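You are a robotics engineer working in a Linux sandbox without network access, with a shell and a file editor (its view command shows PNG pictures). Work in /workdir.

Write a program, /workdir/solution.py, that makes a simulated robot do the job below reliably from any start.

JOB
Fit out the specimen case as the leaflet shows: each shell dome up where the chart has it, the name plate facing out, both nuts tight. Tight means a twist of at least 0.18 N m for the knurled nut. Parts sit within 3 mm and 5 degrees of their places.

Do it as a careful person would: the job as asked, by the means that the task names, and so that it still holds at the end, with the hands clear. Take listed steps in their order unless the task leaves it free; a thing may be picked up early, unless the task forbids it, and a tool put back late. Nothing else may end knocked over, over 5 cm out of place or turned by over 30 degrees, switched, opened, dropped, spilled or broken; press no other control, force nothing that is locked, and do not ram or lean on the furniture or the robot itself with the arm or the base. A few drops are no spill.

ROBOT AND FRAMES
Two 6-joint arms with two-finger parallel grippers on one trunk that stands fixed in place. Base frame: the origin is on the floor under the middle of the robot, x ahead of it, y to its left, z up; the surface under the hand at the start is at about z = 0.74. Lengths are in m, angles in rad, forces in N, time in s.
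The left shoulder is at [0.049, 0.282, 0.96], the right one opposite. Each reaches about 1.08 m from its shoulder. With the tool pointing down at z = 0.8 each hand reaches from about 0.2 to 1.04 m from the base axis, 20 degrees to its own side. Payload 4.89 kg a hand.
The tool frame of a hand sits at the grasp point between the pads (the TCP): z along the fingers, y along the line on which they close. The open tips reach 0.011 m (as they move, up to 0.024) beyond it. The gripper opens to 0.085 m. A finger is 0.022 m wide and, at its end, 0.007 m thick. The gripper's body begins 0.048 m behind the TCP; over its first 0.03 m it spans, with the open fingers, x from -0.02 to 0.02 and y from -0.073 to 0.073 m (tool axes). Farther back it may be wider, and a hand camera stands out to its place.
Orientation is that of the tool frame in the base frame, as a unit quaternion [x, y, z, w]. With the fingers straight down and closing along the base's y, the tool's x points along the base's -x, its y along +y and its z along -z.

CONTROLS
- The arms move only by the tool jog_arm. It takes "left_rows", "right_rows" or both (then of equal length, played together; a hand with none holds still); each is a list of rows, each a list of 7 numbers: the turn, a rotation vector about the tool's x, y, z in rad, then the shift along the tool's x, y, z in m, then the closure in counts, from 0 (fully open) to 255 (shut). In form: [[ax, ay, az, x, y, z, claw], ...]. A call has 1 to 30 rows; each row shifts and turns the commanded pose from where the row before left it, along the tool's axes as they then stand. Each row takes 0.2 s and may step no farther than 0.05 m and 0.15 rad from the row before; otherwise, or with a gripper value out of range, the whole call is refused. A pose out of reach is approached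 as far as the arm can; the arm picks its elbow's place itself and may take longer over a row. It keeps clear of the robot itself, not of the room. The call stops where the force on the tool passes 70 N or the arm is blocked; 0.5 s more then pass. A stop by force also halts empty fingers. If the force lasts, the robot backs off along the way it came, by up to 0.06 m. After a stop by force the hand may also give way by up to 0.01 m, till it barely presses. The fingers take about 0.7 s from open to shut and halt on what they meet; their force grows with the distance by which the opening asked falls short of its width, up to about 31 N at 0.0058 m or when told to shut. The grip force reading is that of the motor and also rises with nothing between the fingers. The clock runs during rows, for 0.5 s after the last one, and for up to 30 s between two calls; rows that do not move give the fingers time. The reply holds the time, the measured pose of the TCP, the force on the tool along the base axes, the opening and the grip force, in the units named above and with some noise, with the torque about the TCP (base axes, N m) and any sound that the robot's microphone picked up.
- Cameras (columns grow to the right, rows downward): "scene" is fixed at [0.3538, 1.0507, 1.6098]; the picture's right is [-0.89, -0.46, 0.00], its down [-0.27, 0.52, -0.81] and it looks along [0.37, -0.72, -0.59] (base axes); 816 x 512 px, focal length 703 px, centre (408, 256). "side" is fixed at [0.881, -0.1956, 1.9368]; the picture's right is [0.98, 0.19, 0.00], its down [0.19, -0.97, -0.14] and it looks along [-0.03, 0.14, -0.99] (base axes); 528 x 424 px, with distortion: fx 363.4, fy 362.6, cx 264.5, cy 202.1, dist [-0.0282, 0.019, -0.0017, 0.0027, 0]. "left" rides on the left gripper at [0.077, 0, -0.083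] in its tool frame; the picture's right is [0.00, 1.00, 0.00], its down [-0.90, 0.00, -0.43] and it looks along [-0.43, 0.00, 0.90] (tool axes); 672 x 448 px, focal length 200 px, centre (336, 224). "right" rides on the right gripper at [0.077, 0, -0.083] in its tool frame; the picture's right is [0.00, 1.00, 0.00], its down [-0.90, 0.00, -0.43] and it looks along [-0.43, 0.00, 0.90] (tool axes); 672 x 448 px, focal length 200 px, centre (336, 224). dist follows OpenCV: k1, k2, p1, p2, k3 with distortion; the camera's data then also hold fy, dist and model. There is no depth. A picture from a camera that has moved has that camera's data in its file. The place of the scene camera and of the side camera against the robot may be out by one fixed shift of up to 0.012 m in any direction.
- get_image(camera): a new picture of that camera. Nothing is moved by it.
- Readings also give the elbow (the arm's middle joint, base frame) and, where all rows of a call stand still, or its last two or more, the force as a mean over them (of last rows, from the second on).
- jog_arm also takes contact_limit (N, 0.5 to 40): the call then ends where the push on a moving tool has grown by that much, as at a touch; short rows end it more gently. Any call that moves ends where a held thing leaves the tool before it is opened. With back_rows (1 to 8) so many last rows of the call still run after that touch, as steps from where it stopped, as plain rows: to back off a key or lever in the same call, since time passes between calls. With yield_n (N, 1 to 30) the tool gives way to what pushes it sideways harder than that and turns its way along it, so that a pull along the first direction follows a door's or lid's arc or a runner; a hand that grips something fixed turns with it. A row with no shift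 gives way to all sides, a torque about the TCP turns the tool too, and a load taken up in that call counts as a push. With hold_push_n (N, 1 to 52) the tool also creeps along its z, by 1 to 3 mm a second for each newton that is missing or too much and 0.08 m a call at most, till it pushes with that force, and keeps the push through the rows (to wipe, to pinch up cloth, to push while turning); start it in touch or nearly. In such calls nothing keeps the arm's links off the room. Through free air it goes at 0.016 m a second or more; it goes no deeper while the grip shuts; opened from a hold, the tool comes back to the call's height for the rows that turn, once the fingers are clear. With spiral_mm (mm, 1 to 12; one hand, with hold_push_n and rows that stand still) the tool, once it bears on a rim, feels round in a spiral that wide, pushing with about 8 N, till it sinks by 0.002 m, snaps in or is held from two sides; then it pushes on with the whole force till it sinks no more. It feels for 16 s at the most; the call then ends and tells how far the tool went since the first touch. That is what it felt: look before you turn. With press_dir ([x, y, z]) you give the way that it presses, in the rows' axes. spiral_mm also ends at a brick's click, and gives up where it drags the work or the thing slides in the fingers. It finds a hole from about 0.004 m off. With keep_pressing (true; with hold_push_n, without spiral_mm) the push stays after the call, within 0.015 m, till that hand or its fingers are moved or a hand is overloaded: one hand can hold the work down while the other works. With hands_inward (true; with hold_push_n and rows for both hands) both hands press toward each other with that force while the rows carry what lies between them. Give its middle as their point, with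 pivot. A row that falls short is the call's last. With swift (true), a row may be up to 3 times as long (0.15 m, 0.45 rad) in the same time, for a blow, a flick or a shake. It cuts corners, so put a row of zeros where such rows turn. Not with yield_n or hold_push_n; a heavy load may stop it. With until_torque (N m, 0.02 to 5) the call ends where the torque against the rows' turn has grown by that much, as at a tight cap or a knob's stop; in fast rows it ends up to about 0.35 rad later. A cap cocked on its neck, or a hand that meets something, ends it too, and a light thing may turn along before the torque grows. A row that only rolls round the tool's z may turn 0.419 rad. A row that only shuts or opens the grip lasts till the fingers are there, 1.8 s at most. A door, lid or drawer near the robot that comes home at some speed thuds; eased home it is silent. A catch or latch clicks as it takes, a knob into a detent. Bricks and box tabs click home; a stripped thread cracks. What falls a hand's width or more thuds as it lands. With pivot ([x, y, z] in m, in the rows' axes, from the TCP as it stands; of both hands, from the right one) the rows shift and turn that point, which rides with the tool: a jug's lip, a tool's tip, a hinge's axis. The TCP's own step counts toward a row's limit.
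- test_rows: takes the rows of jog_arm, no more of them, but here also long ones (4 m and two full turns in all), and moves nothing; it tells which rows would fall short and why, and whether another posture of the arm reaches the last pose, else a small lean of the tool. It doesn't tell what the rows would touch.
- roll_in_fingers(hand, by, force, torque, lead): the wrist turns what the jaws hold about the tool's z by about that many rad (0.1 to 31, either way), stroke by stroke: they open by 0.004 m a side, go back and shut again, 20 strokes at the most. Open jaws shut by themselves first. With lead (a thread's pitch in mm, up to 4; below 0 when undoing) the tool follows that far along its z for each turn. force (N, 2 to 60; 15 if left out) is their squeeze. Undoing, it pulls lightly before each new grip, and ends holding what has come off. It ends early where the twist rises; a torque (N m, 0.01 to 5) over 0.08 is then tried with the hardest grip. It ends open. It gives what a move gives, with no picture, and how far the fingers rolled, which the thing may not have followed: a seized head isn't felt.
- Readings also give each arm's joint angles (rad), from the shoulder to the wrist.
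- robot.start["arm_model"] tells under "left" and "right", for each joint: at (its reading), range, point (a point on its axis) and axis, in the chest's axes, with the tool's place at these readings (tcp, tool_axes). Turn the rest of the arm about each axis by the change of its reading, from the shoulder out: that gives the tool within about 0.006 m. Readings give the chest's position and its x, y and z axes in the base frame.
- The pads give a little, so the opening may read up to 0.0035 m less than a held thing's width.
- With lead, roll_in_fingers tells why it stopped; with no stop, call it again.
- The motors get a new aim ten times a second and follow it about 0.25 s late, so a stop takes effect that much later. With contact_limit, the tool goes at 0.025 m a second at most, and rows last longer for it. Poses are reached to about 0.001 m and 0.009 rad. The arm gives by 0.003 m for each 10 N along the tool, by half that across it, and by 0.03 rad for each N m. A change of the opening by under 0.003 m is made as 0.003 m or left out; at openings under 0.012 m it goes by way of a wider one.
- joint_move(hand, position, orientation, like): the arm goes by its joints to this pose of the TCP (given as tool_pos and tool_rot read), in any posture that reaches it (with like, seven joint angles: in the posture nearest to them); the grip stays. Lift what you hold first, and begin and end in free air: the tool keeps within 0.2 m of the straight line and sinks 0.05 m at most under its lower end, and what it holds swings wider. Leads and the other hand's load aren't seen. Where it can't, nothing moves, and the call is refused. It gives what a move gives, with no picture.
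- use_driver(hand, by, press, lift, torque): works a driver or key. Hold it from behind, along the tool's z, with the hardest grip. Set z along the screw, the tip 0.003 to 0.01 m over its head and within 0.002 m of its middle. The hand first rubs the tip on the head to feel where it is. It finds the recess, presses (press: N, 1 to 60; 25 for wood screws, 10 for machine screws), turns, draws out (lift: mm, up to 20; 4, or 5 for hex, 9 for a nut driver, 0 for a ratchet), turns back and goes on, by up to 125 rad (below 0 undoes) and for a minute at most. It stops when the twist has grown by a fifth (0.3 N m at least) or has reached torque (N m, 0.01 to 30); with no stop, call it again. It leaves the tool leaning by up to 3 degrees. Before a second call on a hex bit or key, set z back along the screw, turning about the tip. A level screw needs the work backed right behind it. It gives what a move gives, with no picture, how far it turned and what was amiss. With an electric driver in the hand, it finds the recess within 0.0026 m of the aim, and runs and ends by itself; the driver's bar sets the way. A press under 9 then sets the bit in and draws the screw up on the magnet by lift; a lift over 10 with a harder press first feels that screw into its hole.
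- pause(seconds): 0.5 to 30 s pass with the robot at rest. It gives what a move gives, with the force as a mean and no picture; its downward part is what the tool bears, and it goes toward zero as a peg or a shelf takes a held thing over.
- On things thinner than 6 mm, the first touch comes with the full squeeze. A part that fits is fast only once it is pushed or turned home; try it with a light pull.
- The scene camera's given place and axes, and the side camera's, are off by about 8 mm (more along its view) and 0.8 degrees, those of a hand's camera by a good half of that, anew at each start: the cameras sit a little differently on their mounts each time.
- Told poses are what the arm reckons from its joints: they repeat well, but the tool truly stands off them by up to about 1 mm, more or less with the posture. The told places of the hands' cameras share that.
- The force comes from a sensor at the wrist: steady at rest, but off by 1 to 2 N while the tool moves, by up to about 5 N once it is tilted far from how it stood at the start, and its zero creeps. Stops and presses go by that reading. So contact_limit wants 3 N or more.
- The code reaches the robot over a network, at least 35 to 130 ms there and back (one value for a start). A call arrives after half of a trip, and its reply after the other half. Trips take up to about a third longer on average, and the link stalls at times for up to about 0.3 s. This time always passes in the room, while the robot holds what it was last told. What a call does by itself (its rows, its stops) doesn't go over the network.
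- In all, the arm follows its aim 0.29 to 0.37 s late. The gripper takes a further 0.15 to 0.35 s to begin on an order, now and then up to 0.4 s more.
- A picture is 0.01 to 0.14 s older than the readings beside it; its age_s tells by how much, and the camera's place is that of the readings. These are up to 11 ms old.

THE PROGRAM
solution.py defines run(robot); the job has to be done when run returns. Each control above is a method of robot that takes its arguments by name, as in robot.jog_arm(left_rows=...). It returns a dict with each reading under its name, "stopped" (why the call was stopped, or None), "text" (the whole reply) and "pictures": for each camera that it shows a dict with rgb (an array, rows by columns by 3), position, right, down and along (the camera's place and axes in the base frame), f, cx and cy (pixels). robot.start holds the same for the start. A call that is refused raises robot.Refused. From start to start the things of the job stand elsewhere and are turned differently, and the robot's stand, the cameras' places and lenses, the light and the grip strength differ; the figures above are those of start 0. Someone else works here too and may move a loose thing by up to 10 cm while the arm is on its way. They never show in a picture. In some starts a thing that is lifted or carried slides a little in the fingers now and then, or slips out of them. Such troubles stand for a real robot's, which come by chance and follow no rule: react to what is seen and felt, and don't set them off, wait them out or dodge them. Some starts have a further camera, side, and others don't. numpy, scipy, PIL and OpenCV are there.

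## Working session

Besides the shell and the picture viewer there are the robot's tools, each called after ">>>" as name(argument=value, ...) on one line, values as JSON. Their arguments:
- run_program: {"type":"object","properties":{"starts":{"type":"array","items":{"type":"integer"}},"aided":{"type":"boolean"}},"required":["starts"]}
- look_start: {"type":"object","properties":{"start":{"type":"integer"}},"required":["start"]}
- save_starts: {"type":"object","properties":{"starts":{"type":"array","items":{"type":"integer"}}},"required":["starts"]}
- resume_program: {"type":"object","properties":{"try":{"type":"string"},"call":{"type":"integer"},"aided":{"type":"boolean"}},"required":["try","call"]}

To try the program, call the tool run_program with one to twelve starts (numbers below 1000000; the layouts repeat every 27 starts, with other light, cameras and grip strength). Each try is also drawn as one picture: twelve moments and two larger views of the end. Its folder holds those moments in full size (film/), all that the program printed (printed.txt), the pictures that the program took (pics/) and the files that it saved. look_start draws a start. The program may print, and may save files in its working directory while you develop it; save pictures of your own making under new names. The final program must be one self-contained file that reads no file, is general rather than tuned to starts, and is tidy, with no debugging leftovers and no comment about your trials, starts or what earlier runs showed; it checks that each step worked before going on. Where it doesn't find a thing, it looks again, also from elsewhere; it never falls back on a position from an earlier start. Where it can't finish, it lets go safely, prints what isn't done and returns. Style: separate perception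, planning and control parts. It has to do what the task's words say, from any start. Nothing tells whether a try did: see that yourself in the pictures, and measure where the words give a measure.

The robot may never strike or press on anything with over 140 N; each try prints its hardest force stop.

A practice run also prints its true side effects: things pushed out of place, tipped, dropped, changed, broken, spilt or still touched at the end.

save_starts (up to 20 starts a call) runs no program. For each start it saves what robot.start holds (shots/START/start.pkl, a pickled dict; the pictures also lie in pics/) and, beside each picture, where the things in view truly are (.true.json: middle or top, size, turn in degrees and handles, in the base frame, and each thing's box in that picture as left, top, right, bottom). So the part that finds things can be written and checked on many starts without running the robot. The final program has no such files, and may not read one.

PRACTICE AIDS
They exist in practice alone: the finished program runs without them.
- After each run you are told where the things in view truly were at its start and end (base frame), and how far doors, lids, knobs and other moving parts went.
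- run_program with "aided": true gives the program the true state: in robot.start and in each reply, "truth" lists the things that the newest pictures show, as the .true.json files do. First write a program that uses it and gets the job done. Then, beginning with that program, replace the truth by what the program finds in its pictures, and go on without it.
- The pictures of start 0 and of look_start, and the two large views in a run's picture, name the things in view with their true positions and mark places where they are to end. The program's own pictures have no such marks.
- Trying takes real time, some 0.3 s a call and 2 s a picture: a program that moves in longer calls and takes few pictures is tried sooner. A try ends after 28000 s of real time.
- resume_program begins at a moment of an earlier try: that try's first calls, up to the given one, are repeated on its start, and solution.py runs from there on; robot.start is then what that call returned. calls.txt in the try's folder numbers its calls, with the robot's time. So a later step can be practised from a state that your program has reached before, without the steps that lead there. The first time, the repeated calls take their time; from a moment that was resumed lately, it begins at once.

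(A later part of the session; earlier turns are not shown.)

```bash
cd /workdir; ls; cd dev; ls; wc -l src/*; cat x_flip.py
```

```text
dev
pics
runs
shots
solution.py
start0
v
an.py
ba.py
build.py
check.py
dec.py
dr.py
e1.py
e2.py
e3.py
e4.py
e5.py
e6.py
e7.py
e8.py
ed.py
ef.py
ff.py
ff2.py
ff3.py
fl.py
fl2.py
g.py
gm.py
lg.sh
lib0.py
m_case.py
m_lid.py
mont.py
nv.py
nv2.py
off.py
rect.py
sdata.pkl
sdata.py
se.py
se2.py
se3.py
sh0.py
sh1.py
sh2.py
sh3.py
sh4.py
sh5.py
sh6.py
shells.pkl
shells2.pkl
slips.py
src
src_026
src_027
src_028
src_031
src_032
st.py
sv.py
t1.py
t10.py
t11.py
t12.py
t13.py
t2.py
t3.py
t4.py
t5.py
t6.py
t7.py
t8.py
t9.py
tilted.pkl
tr.py
true029.pkl
x1.py
x2.py
x3.py
x_drop.py
x_flip.py
x_sdrop.py
    81 src/a_base.py
   194 src/b_things.py
   401 src/c_see.py
   158 src/d_shells.py
    86 src/d_tumbled.py
   367 src/e_plan.py
   146 src/f_ctl.py
   789 src/g_job.py
    91 src/z_debug.py
  2313 total
import zlib
rng=np.random.default_rng(zlib.crc32(self.case.pose.tobytes()))
self.take_turn(L);self.search(SHELLS['sea urchin'])
names=[s for s in SHELLS.values() if s in self.pieces and least_lean('left',self.pieces[s].pose)==0]
rng.shuffle(names)
for shell in names[:4]:
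  try:
    for k in range(3):
        self.fetch(shell,flat(0.7,0.5))
        if clearance(self.pieces[shell].pose[None,:3,3],self.obstacles(shell))[0]<.035:
            self.take_piece(L,shell);self.set_aside(L,shell,L,.15);self.fetch(shell,flat(0.7,0.5))
        pose=self.inspect(shell);note('INSPECTED',shell.name,SPY[0].n,ps(self.pieces[shell].pose))
        if k==2 or k==1 and pose[2,2]>.5: break
        if k==0: pose=self.pieces[shell].pose@rigid(turn((np.pi,0,0)),(0,0,.012))
        grip=turning_grip(shell,pose,self.obstacles(shell))
        if grip is None:
            note('no grip');self.take_piece(L,shell);self.set_aside(L,shell,L,.15);self.fetch(shell,flat(0.7,0.5))
            pose=self.inspect(shell) if k else self.pieces[shell].pose@rigid(turn((np.pi,0,0)),(0,0,.012))
            grip=turning_grip(shell,pose,self.obstacles(shell))
            if grip is None: note('no grip again');break
        self.turn_over(shell,grip)
    self.take_piece(L,shell);self.carry_piece(L,shell,raised(tool_for(self.case.pose@flat(rng.uniform(-.13,.13),0,0,.008),L.in_hand,0),.04));self.put_down(L,raised(L.aim,-.04))
  except Trouble as t:
    print(shell.name,t);self.let_go()
```

```bash
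cd /workdir/dev; cat src/a_base.py src/b_things.py src/e_plan.py
```

```text
"""Fits out the specimen case: dividers, shells, name plate, lid and nuts.

Parts of this file: geometry, the things of the job, perception, planning, control, the job.
Lengths are in metres and poses are 4 x 4 matrices in the base frame unless said otherwise.
"""
from dataclasses import dataclass, field
from itertools import product

import cv2
import numpy as np
from scipy import ndimage
from scipy.optimize import linear_sum_assignment
from scipy.spatial.transform import Rotation

# ======================================================================================
# Geometry
# ======================================================================================

MM = 0.001
DEG = np.pi / 180
TABLE = 0.74
UP = np.array([0.0, 0.0, 1.0])


def turn(vector):
    return Rotation.from_rotvec(vector).as_matrix()


def turn_vector(rotation):
    return Rotation.from_matrix(rotation).as_rotvec()


def rigid(rotation=np.eye(3), position=(0, 0, 0)):
    pose = np.eye(4)
    pose[:3, :3], pose[:3, 3] = rotation, position
    return pose


def flat(x, y, yaw=0.0, z=0.0):
    """A level pose."""
    return rigid(turn(yaw * UP), (x, y, z))


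def nudge(step):
    """The pose of a small step: three shifts, then three turns."""
    return rigid(turn(step[3:]), step[:3])


def inverse(pose):
    return rigid(pose[:3, :3].T, -pose[:3, :3].T @ pose[:3, 3])


def apply(pose, points):
    return np.asarray(points) @ pose[:3, :3].T + pose[:3, 3]


def shifted(pose, shift):
    return rigid(pose[:3, :3], pose[:3, 3] + shift)


def raised(pose, height):
    return shifted(pose, height * UP)


def at_height(pose, z):
    return raised(pose, z - pose[2, 3])


def yaw_of(pose):
    return np.arctan2(pose[1, 0], pose[0, 0])


def wrap(angle, period=2 * np.pi):
    return (angle + period / 2) % period - period / 2


def distance(a, b):
    """The level distance between two poses."""
    return float(np.hypot(*(a[:2, 3] - b[:2, 3])))


# ======================================================================================
# The things of the job. Each has its frame in the middle of its underside, x along it.
# ======================================================================================


@dataclass(eq=False)
class Shape:
    """Sample points on the edges of a thing, and boxes that hide what is behind them."""
    points: np.ndarray
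    tangents: np.ndarray
    boxes: np.ndarray


def line(start, end, spacing=5.0):
    start, end = np.array(start, float), np.array(end, float)
    length = np.linalg.norm(end - start)
    count = max(2, round(length / spacing))
    share = (np.arange(count)[:, None] + 0.5) / count
    return start + share * (end - start), np.tile((end - start) / length, (count, 1))


def ring(centre, radius, count):
    angle = np.arange(count) * 2 * np.pi / count
    cos, sin = np.cos(angle), np.sin(angle)
    return np.array(centre) + radius * np.c_[cos, sin, 0 * cos], np.c_[-sin, cos, 0 * cos]


def shape_from_mm(edges, boxes=()):
    return Shape(np.vstack([e[0] for e in edges]) * MM, np.vstack([e[1] for e in edges]),
                 np.array(boxes, float).reshape(-1, 2, 3) * MM)


def case_shape():
    """The front, which bears the holder of the name plate, is at -y."""
    edges = []
    for s in (1, -1):
        edges += [line((-184, s * 79.5, 38), (184, s * 79.5, 38), 7),
                  line((s * 184, -79.5, 38), (s * 184, 79.5, 38), 6)]
        for z in (38, 8):
            edges += [line((x - 26, s * 68.5, z), (x + 26, s * 68.5, z), 8) for x in range(-130, 131, 65)]
            edges += [line((s * 160, y - 28, z), (s * 160, y + 28, z), 7) for y in (-35, 35)]
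        for x in SHORT_SLOTS_MM:
            edges.append(line((x - 2, s * 73, 38), (x + 2, s * 73, 38)))
            for side in (x - 3, x + 3):
                edges += [line((side, s * 69.5, 38), (side, s * 72, 38)),
                          line((side, s * 68.5, 35), (side, s * 68.5, 11), 8)]
        edges.append(line((s * 164.5, -2, 38), (s * 164.5, 2, 38)))
        for side in (-3, 3):
            edges += [line((s * 161, side, 38), (s * 163.5, side, 38)),
                      line((s * 160, side, 35), (s * 160, side, 11), 8)]
    walls = [((-184, 68.5, 0), (184, 79.5, 38)), ((-184, -79.5, 0), (184, -68.5, 38)),
             ((160, -79.5, 0), (184, 79.5, 38)), ((-184, -79.5, 0), (-160, 79.5, 38))]
    return shape_from_mm(edges, walls)


def lid_shape():
    edges = [ring((0, 0, 24.5), 11, 24)]
    for s in (1, -1):
        edges += [line((-181.5, s * y, 7.9), (181.5, s * y, 7.9), 8) for y in (67.5, 77.5)]
        edges += [line((x, s * 68.5, 7.9), (x, s * 76.5, 7.9), 2) for x in (-181.5, 181.5)]
        edges += [ring((s * 174, 0, 4.4), 7.8, 24), ring((s * 174, 0, 4.4), 3.5, 12)]
    rails = [((-181.5, 67.5, 0), (181.5, 77.5, 7.9)), ((-181.5, -77.5, 0), (181.5, -67.5, 7.9))]
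    return shape_from_mm(edges, rails)


def strip_shape(length, thickness, height, notches=()):
    """A divider or the name plate, standing on its edge; its top face is what is looked for."""
    half, side = length / 2, thickness / 2
    ends = [-half] + [x + d for x in notches for d in (-3, 3)] + [half]
    edges = [line((x, -side + 0.8, height), (x, side - 0.8, height), 0.6) for x in ends]
    edges += [line((x, -side + 0.8, 0), (x, side - 0.8, 0), 1.2) for x in (-half, half)]
    for start, end in zip(ends[::2], ends[1::2]):
        edges += [line((start + 1, y, height), (end - 1, y, height), 3) for y in (-side, side)]
    return shape_from_mm(edges, [((-half, -side, 0), (half, side, height))])


def nut_shape():
    return shape_from_mm([ring((0, 0, 15.5), 11.7, 32), ring((0, 0, 15.5), 3, 16)])


SHORT_SLOTS_MM = (-97.5, -32.5, 32.5, 97.5)
CASE, LID, NUT = case_shape(), lid_shape(), nut_shape()
LONG_DIVIDER = strip_shape(328, 5, 26, SHORT_SLOTS_MM)
SHORT_DIVIDER = strip_shape(145, 5, 26)
PLATE = strip_shape(60, 4, 28)

CELL_HALF = np.array([30, 33]) * MM
CASE_FLOOR, CASE_TOP, STUD_TOP = 8 * MM, 38 * MM, 54 * MM
GLASS_TOP, RACK_TOP, KNOB_MIDDLE = 4 * MM, 8 * MM, np.array([0, 0, 17 * MM])
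DIVIDER_HEIGHT, PLATE_HEIGHT, NUT_HEIGHT = 26 * MM, 28 * MM, 15.5 * MM

# How the parts stand in their rack, whose x runs along the long divider. The plate's text faces its -y.
RACK_LONG = flat(0, 0, 0, 8 * MM)
RACK_SHORTS = [flat(x * MM, -106 * MM, -90 * DEG, 8 * MM) for x in (-6.5, 35.5, 77.5, 119.5)]
RACK_PLATE = flat(-70.5 * MM, -105 * MM, -90 * DEG, 8 * MM)

# Where the parts belong, in the frame of the case.
SEAT_LONG = flat(0, 0, 0, CASE_FLOOR)
SEAT_SHORTS = [flat(x * MM, 0, 90 * DEG, CASE_FLOOR) for x in SHORT_SLOTS_MM]
SEAT_PLATE = flat(0, -82 * MM, 0, 8 * MM)
SEAT_LID = flat(0, 0, 0, CASE_TOP)
SEAT_NUTS = [flat(x * MM, 0, 0, CASE_TOP + 4.4 * MM) for x in (174, -174)]


def joined(*parts):
    """One shape made of shapes at poses that are square to each other."""
    return Shape(np.vstack([apply(pose, shape.points) for shape, pose in parts]),
                 np.vstack([shape.tangents @ pose[:3, :3].T for shape, pose in parts]),
                 np.vstack([np.sort(apply(pose, shape.boxes), axis=1) for shape, pose in parts]))


SHUT_CASE = joined((CASE, np.eye(4)), (LID, SEAT_LID), (LONG_DIVIDER, SEAT_LONG),
                   *((SHORT_DIVIDER, seat) for seat in SEAT_SHORTS))


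@dataclass(frozen=True)
class Piece:
    """A small loose thing. Sizes in mm; the colour is lightness, redness and yellowness against the table.

    The skew is the angle in degrees from its length to the fingers that hold it across.
    """
    name: str
    length: float
    width: float
    height: float
    colour: tuple
    arms: int = 0
    skew: float = 0.0

    @property
    def oblong(self):
        return self.length > 1.2 * self.width

    @property
    def bulk(self):
        return solid(-self.length / 2, self.length / 2, -self.length / 2, self.length / 2, self.height)

    def outline(self, scale=1.0, count=60):
        angle = np.arange(count) * 2 * np.pi / count
        swell = 0.82 + 0.20 * np.cos(self.arms * angle) if self.arms else 1.0
        return np.c_[self.length * np.cos(angle) * swell, self.width * np.sin(angle) * swell] * scale * MM / 2

    def dome(self):
        """Points all over a shell, whose outline shrinks toward the top."""
        return np.vstack([np.c_[self.outline(np.cos(angle), 30), np.full(30, self.height * MM * np.sin(angle))]
                          for angle in np.linspace(0, 85, 7) * DEG])

    def height_at(self, width):
        """The height at which the dome is that wide."""
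        return self.height * MM * np.sqrt(max(1 - (width / MM / self.width) ** 2, 0))


SHELLS = {shell.name: shell for shell in (
    Piece("fan scallop", 36, 36, 12, (0.2, 0.25, -0.09)),
    Piece("young paua", 48, 34, 14, (-0.55, -1.3, -0.92), skew=-3),
    Piece("rock mussel", 50, 24, 14, (-0.82, -0.27, -0.84)),
    Piece("ribbed cockle", 33, 33, 16, (0.36, -0.05, -0.06)),
    Piece("sea urchin", 36, 36, 21, (-0.33, -0.27, 0.1)),
    Piece("spotted cowrie", 40, 27, 19, (-0.7, 0.21, 0.38)),
    Piece("turban snail", 32, 32, 24, (-1.25, -0.06, -0.02)),
    Piece("violet snail", 31, 31, 21, (-0.42, 0.27, -0.64)),
    Piece("cushion star", 42, 42, 12, (-0.38, 0.42, 0.8), arms=5),
    Piece("wedge clam", 44, 29, 14, (0.0, -0.02, 0.62)))}

NUTS = [Piece(f"{which} nut", 26, 26, 15.5, (-0.3, 0.35, 1.2)) for which in ("first", "second")]

# The chart, as seen from the front of the case: back row, then front row.
CHART = (("fan scallop", "young paua", "rock mussel", "ribbed cockle", "sea urchin"),
         ("spotted cowrie", "turban snail", "violet snail", "cushion star", "wedge clam"))


def cell_seat(name):
    """Where a shell belongs in the case. As in the leaflet, only the mussel lies along the case."""
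    row = 0 if name in CHART[0] else 1
    across = SHELLS[name].oblong and name != "rock mussel"
    return flat((CHART[row].index(name) - 2) * 65 * MM, (35.5 - 71 * row) * MM, 90 * DEG * across, CASE_FLOOR)


def nearest_cell(pose):
    """The middle of the cell in which a pose lies; both are in the frame of the case."""
    return rigid(position=min(map(cell_seat, SHELLS), key=lambda seat: distance(seat, pose))[:3, 3])


def solid(x0, x1, y0, y1, height):
    """A plain block, in mm: the room that a thing takes up."""
    return Shape(np.zeros((0, 3)), np.zeros((0, 3)), np.array([[(x0, y0, 0), (x1, y1, height)]]) * MM)


CASE_BULK = solid(-184, 184, -86, 86, 38)
LID_BULK = solid(-182, 182, -78, 78, 25)
STUD_BULK = solid(-13, 13, -13, 13, 54)
RACK_BULK = solid(-100, 150, -180, 25, 12)


# ======================================================================================
# Planning
# ======================================================================================

SIDES = {"left": 1, "right": -1}
TOOL_DOWN = np.diag([-1.0, 1.0, -1.0])
OPEN = 0.085
CLEAR_Z = TABLE + 0.09
CARRY_Z = TABLE + STUD_TOP + 0.01
TALLEST_SHELL = max(shell.height for shell in SHELLS.values()) * MM
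CAMERA_BACK = CAMERA_MOUNT[0, 3]


def tool_pose(x, y, z, yaw=0.0, lean=0.0):
    """Fingers down. At yaw 0 they close along y and the camera is on the robot's side; a lean points them ahead."""
    return rigid(turn(yaw * UP) @ turn((0, -lean, 0)) @ TOOL_DOWN, (x, y, z))


def tool_yaw(pose):
    return np.arctan2(-pose[0, 1], pose[1, 1])


def shoulder(side):
    return np.array([0.06, 0.42 * SIDES[side], 0.96])


def within_reach(side, pose):
    """Whether the upper arm and the forearm together span the way to the wrist, and the wrist can roll so far."""
    wrist = pose[:3, 3] - 0.242 * pose[:3, 2] - shoulder(side)
    bearing = np.arctan2(wrist[1], wrist[0]) + SIDES[side] * np.arcsin(0.134 / max(np.hypot(*wrist[:2]), 0.14))
    outward, sideways = turn(bearing * UP).T[:2]
    offset = np.cross(pose[:3, 2], sideways)
    span = wrist - 0.1 * offset / np.linalg.norm(offset)
    return np.hypot(span @ outward, span[2]) < 0.808 and abs(tool_yaw(pose) - bearing) < 165 * DEG


def pulled_in(side, pose):
    """The pose, moved toward the shoulder as far as reach demands."""
    inward = np.r_[shoulder(side)[:2] - pose[:2, 3], 0]
    for share in np.arange(0, 0.5, 0.002):
        if within_reach(side, shifted(pose, share * inward)):
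            return shifted(pose, share * inward)
    return pose


def look_pose(side, place, height, yaw=0.0, lean=0.0):
    """The camera about that high over the place."""
    x, y = place[:2, 3] + CAMERA_BACK * np.array([np.cos(yaw), np.sin(yaw)])
    return pulled_in(side, tool_pose(x, y, TABLE + height + CAMERA_MOUNT[2, 3], yaw, lean))


def grip_at(x, y, z, yaw, lean, gap):
    """The tool in a thing's frame, with the lowest edge of its fingertips at that height."""
    tips = tool_pose(x, y, z + FINGER_HALF_WIDTH * abs(np.sin(lean)), yaw, lean)
    return shifted(tips, -tip_reach(gap) * tips[:3, 2])


def squared(pose, yaw=-90 * DEG):
    """The pose of a thing that looks the same from both ends, taken the way round that is nearer to the yaw."""
    return pose if abs(wrap(yaw_of(pose) - yaw)) <= 90 * DEG else pose @ flat(0, 0, np.pi)


def first_in_reach(side, grips, poses, lift=0.02):
    """The first grip with which the hand reaches the thing in all these poses, and a little above them."""
    for grip in grips:
        if all(within_reach(side, raised(pose @ grip, height)) for pose in poses for height in (0, lift)):
            return grip
    return None


LEANS = np.arange(0, 36, 3) * DEG


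def knob_grips():
    """For a squared lid."""
    return [grip_at(0, 0, 7 * MM, 90 * DEG, lean, 22 * MM) for lean in LEANS]


def swayed(grip):
    """A grip on a strip, and the same swayed to either side about the fingertips, for a little more reach."""
    tips = rigid(position=apply(grip, (0, 0, 0.02)))
    return [tips @ nudge((0, 0, 0, sway * DEG, 0, 0)) @ inverse(tips) @ grip for sway in (0, 3, -3, 5, -5, 7, -7, 9, -9)]


def face_grip(strip, along=0.0, yaw=0.0, lean=0.0):
    """By the faces of a standing strip, as low as its seat allows."""
    return grip_at(along, 0, PLATE_HEIGHT - 7 * MM if strip.shape is PLATE else 9 * MM, yaw, lean, 5 * MM)


OFF_CENTRE = 17 * MM
HAND_OVER = rigid(turn((45 * DEG, 0, 0)), (0.72, 0, TABLE + 0.11))


def edge_grips(strip, face):
    """Across a lying strip, with room left for a grip off its centre: the tool, and the strip once it is squeezed."""
    half, thick, height = strip.shape.boxes[0, 1]
    pose = strip.pose @ face.frame
    deviations = sorted(product((0, 9, -9, 18, -18), repeat=3), key=lambda angles: np.abs(angles) @ (2, 1, 2))
    for x in (-23 * MM, -45 * MM, 57 * MM)[:1 if strip.shape is PLATE else 3]:
        middle = flat(x * face.frame[0, 0], 0, 0, -thick)
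        for sway, lean, twist in np.array(deviations) * DEG:
            settled = pose @ middle @ nudge((0, 0, 0, sway - pose[2, 1] / 2, 0, twist))
            grip = first_in_reach("right", [grip_at(0, 0, -thick, 0, lean, height)], [settled], 0.03)
            if grip is not None:
                yield settled @ grip, settled @ inverse(face.frame @ middle)
                break


def wall_grips():
    """For the near wall of a squared case, left of its middle."""
    return [grip_at(x * MM, -74 * MM, 22 * MM, 0, lean, 11 * MM) for lean in LEANS for x in (-52, -72)]


def lid_parking(case_start, case_now):
    """A place for the lid behind the case, on the ground that the case has left free."""
    start, now = squared(case_start), squared(case_now)
    corners = np.array([(x, -0.078, 0) for x in (-0.182, 0.182)])
    for share in np.arange(0.5, 1.001, 0.02):
        place = flat(*((1 - share) * now[:2, 3] + share * start[:2, 3]),
                     (1 - share) * yaw_of(now) + share * yaw_of(start), TABLE)
        if apply(inverse(now) @ place, corners)[:, 1].min() > 0.1:
            break
    return place


def clearance(points, bodies):
    """The level distance of each point from the nearest of the bodies."""
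    least = np.full(len(points), np.inf)
    for body in bodies:
        local, (low, high) = apply(inverse(body.pose), points)[:, :2], body.shape.boxes[0, :, :2]
        least = np.minimum(least, np.linalg.norm(local - np.clip(local, low, high), axis=1))
    return least


def reaches_upright(side, place):
    return all(within_reach(side, tool_pose(*place[:2, 3], TABLE + z)) for z in (0.02, 0.1))


def bearing_of(side, place):
    x, y = place[:2, 3] - shoulder(side)[:2]
    return np.arctan2(y, x)


def least_lean(side, place):
    """How far the hand must lean to reach the place."""
    for lean in np.arange(0, 46, 3) * DEG:
        pose = flat(*place[:2, 3], 0, TABLE) @ grip_at(0.008 * (lean > 0), 0, 0, bearing_of(side, place), lean, 0.04)
        if reaches_upright(side, place) or lean and all(within_reach(side, raised(pose, z)) for z in (0, 0.04)):
            break
    return lean


DIAGONAL = 41 * DEG
NARROW_GAP = 29.8 * MM


def closing_yaws(piece):
    """The tool's yaws against a piece with which the fingers hold it firmly."""
    if piece.arms:
        return np.pi / 2 + np.arange(piece.arms) * np.pi / piece.arms
    return np.arange(0, 1 if piece.oblong else 180, 3) * DEG


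def too_wide(shell):
    """Whether the fingers have no room beside the shell's rim in its cell."""
    return shell.oblong and shell.width * MM > NARROW_GAP


def span_of(piece, pose, frame):
    """Where a piece begins and ends along the y of a frame."""
    outline = apply(inverse(frame) @ pose, np.c_[piece.outline(), np.zeros(60)])
    return outline[:, 1].min(), outline[:, 1].max()


@dataclass
class Pinch:
    """How to take a piece: the tool, with the shut fingertips on the ground, and the opening to go down with.

    `room` is the least space between a finger and the piece, and `settled` the piece's pose once it is squeezed.
    """
    tool: np.ndarray
    width: float
    opening: float
    room: float
    settled: np.ndarray


def table_pinch(side, piece, pose, obstacles):
    lean = least_lean(side, pose)
    yaws = bearing_of(side, pose) + np.array([0, -15, 15]) * DEG if lean else yaw_of(pose) + closing_yaws(piece)
    options = []
    for yaw in wrap(yaws, np.pi):
        frame = flat(*pose[:2, 3], yaw, pose[2, 3])
        low, high = span_of(piece, pose, frame)
        tool = frame @ grip_at(0.005 * (lean > 0), (low + high) / 2, 0, 0, lean, high - low)
        fingers = [(x, y, 0) for x in (-0.011, 0.011) for y in (low - 0.02, high + 0.02)]
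        merit = min(clearance(apply(frame, fingers), obstacles).min(), 0.01) - 0.001 * abs(yaw)
        options.append((merit + within_reach(side, raised(tool, 0.04)), Pinch(tool, high - low, high - low + 0.012, 0.006, pose)))
    return max(options, key=lambda option: option[0])[1]


def cell_pinch(shell, pose, cell):
    """The fingers keep clear of the walls of the cell and, as far as that allows, of the shell."""
    off, options = inverse(cell) @ pose, []
    for angle in np.arange(0, 180, 3) * DEG:
        yaw, twist = yaw_of(off) + angle, min(wrap(angle - closing_yaws(shell), np.pi), key=abs)
        over = flat(*off[:2, 3], yaw, off[2, 3])
        low, high = span_of(shell, off, over)
        middle, lopsided = apply(over, (0, (low + high) / 2, 0)), np.mean(span_of(shell, off @ flat(0, 0, twist), over))
        for opening in np.arange(24, 48) * MM:
            corners = [(s * x, opening / 2 + y, 0) for x, y in ((0.011, 0.007), (0.007, 0.0135)) for s in (1, -1)]
            play = CELL_HALF - 1.1 * MM - abs(apply(flat(0, 0, yaw), corners)[:, :2]).max(axis=0)
            if play.min() > 0 and abs(twist) < 50 * DEG:
                frame = flat(*np.clip(middle[:2], -play, play), yaw, off[2, 3])
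                aside, across, _ = apply(inverse(frame), middle)
                room = (opening - high + low) / 2 - abs(across)
                merit = min(room, 3 * MM) - 0.4 * max(abs(aside) - 2 * MM, 0) - 5 * MM * abs(twist)
                settled = frame @ flat(aside, -lopsided, twist - angle)
                options.append((merit, cell @ frame, high - low, opening, room, cell @ settled))
    _, frame, width, *rest = max(options, key=lambda option: option[0])
    return Pinch(squared(frame, 0) @ grip_at(0, 0, 0, 0, 0, width), width, *rest)


RAKE_GAP = 16 * MM


def rake_way(side, piece, pose, obstacles):
    """The tool behind a far piece and at the end of a clear lane that leads to upright reach, or None."""
    behind, best, most = piece.length * MM / 2 + 0.017, None, 0.02
    for angle in np.array([0, -15, 15, -30, 30, -45, 45]) * DEG:
        frame = flat(*pose[:2, 3], bearing_of(side, pose) + angle, pose[2, 3])
        grip = first_in_reach(side, [grip_at(behind, 0, 0, 0, lean, RAKE_GAP) for lean in LEANS], [frame], 0.04)
        for length in np.arange(0.03, 0.2, 0.01):
            end = frame @ flat(-length, 0)
            lane = apply(frame, np.c_[np.linspace(-length, behind, 20), np.zeros((20, 2))])
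            room = min(clearance(lane, obstacles).min(), clearance(lane[:1], obstacles)[0] - 0.015, 0.04)
            if grip is not None and room > most + MM and reaches_upright(side, end @ flat(0.025, 0)):
                best, most = (frame @ grip, end @ flat(-0.006, 0) @ grip), room
    return best


def tool_for(place, in_hand, yaw):
    """The upright tool, turned to that yaw, such that what it holds is at the place."""
    pose = rigid(turn(yaw * UP) @ TOOL_DOWN)
    return shifted(pose, place[:3, 3] - (pose @ in_hand)[:3, 3])


def free_spot(sides, near, obstacles, room):
    """A place on the table that these hands reach upright, with that much room round it if that can be."""
    points = Grid((0.67, -0.6), (0.9, 0.54), 0.01).points(TABLE).reshape(-1, 3)
    merit = np.minimum(clearance(points, obstacles), room) - 0.03 * np.linalg.norm(points - near[:3, 3], axis=1)
    return next(rigid(position=point) for point in points[np.argsort(-merit)]
                if all(reaches_upright(side, rigid(position=point + (0.02, 0, 0))) for side in sides))


MOST_LEAN, LAYING_LEAN = 45 * DEG, 72 * DEG


def turning_grip(shell, pose, obstacles):
    """The left tool on the rim of an overturned shell, leaning so that laying the hand over rights it; or None."""
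    tilt = np.arccos(pose[2, 2])
    lean = np.clip(tilt - LAYING_LEAN - 20 * DEG, 0, MOST_LEAN)
    if tilt < 150 * DEG:
        yaws = wrap(np.arctan2(-pose[1, 2], -pose[0, 2]) + np.array([0, -15, 15]) * DEG)
    else:
        yaws = sorted(wrap(yaw_of(pose) + np.r_[closing_yaws(shell), closing_yaws(shell) + np.pi]), key=abs)
    low = max(pose[2, 3] - TABLE - 8 * MM * np.cos(lean) - FINGER_HALF_WIDTH * np.sin(lean), 1.5 * MM)
    sweep = [(-0.18 * np.sin(lean), 0, 0), (-0.12 * np.sin(lean), 0, 0), (-0.02, 0.04, 0), (-0.02, -0.04, 0)]
    best, most = None, 0.015
    for yaw in yaws:
        frame = flat(*pose[:2, 3], yaw, TABLE)
        tool = frame @ grip_at(8 * MM * np.sin(lean), 0, low, 0, lean, shell.width * MM)
        room = min(clearance(apply(frame, sweep), obstacles).min(), 0.035)
        if room > most and all(within_reach("left", raised(tool, height)) for height in (0, 0.06)):
            best, most = tool, room
    return best


def laying_pose(near, obstacles):
    """The left tool laid over to its own side, camera up, with the fingertips on the table where there is room."""
    points = Grid((0.68, 0.3), (0.8, 0.52), 0.01).points(TABLE).reshape(-1, 3)
    room = np.min([clearance(points + (0, y, 0), obstacles) for y in np.arange(0, 0.3, 0.03)], axis=0)
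    x, y, _ = points[np.argmax(np.minimum(room, 0.09) - 0.03 * np.linalg.norm(points - near[:3, 3], axis=1))]
    return grip_at(x, y, TABLE, 90 * DEG, -LAYING_LEAN, 0.03)


def lane_to(goal, start, case):
    """Poses that lead round the back of the case to the goal, so that a load passes over little of what is fitted."""
    frame = squared(case)
    (x0, y0, _), (x1, y1, _) = apply(inverse(frame), [start[:3, 3], goal[:3, 3]])
    outside = abs(x0) > 0.184
    corners = [(np.sign(x0) * 0.245, 0.14)] * int(outside and y0 < 0.14) + [(x1, 0.14)] * int(outside or y0 > 0.08)
    return [shifted(goal, frame[:3, :2] @ (x - x1, y - y1)) for x, y in corners]


def filling_order(case):
    """The shells of the row nearer to the robot come first, from the right."""
    seats = {shell: inverse(squared(case)) @ case @ cell_seat(name) for name, shell in SHELLS.items()}
    return sorted(seats, key=lambda shell: (seats[shell][1, 3] > 0, -seats[shell][0, 3]))


def plate_by_corner(x, y, z, lean):
    """The name plate in the frame of the case, by a lower corner that dips and that is tipped toward the wall."""
    return rigid(turn((4 * DEG, 0, 0)) @ turn((0, lean, 0)), (x, y, z)) @ flat(-30 * MM, 0)


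MOST_TORQUE = 0.28


def nut_torque(squeeze):
    """Well over the twist that counts as tight, but under that at which fingers of this strength slip."""
    return float(np.clip(0.0105 * squeeze, 0.2, MOST_TORQUE))


def spiral(pose, radius, sink):
    """A way that rubs round the pose in widening turns, sinks meanwhile, and ends in the middle."""
    shares = np.sqrt(np.arange(1, 41) / 40)
    turns = [(radius * k * np.cos(6 * np.pi * k), radius * k * np.sin(6 * np.pi * k), -sink * k * k) for k in shares]
    return [shifted(pose, shift) for shift in turns] + [raised(pose, -sink)]


def between(start, end, share):
    """A pose on the way; the yaw goes the plain way, never round the back."""
    yaws = tool_yaw(start), tool_yaw(end)
    first, last = (turn(-yaw * UP) @ pose[:3, :3] for yaw, pose in zip(yaws, (start, end)))
    rotation = turn((yaws[0] + share * (yaws[1] - yaws[0])) * UP) @ first @ turn(share * turn_vector(first.T @ last))
    return rigid(rotation, start[:3, 3] + share * (end[:3, 3] - start[:3, 3]))


def way_through(poses, step):
    """The poses, with more between them, so that no step is longer than the rows of a jog may be."""
    way = [poses[0]]
    for start, end in zip(poses, poses[1:]):
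        angle = abs(tool_yaw(end) - tool_yaw(start)) + np.arccos(np.clip(start[:3, 2] @ end[:3, 2], -1, 1))
        count = int(max(np.linalg.norm(end[:3, 3] - start[:3, 3]) / step, angle / min(0.14, 4 * step))) + 1
        way += [between(start, end, (k + 1) / count) for k in range(count)]
    return way


def over_the_top(side, start, end, z=CLEAR_Z):
    """Up, across above all that stands on the table, and down to the end."""
    rise = [pulled_in(side, at_height(start, max(z, start[2, 3])))]
    if start[2, 3] < z and distance(start, rise[0]) > 0:
        rise.insert(0, pulled_in(side, raised(start, 0.02)))
    return rise + [pulled_in(side, at_height(end, max(z, end[2, 3]))), end]


def low_way(side, poses, in_hand, obstacles):
    """A way over the poses along which a small load stays just above what it passes."""
    way = [pulled_in(side, at_height(pose, TABLE + 0.08)) for pose in way_through(poses, 0.02)]
    points = np.array([(pose @ in_hand)[:3, 3] for pose in way])
    tops = np.max([(body.pose[2, 3] + body.shape.boxes[0, 1, 2]) * (clearance(points, [body]) < 0.05)
                   for body in obstacles], axis=0).clip(TABLE + TALLEST_SHELL)
    ramps = (tops - np.linalg.norm(points[:, None, :2] - points[:, :2], axis=2)).max(axis=1)
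    return [raised(pose, z + 0.008 - point[2]) for pose, z, point in zip(way, ramps, points)]


def misplacement(piece, pose, place):
    """How far a piece is from its place, as a share of what the job allows."""
    angle = wrap(yaw_of(inverse(place) @ pose), np.pi) * piece.oblong
    return max(distance(pose, place) / (3 * MM), abs(angle) / (5 * DEG))


def levelled(pose):
    return flat(pose[0, 3], pose[1, 3], yaw_of(pose), pose[2, 3])
```

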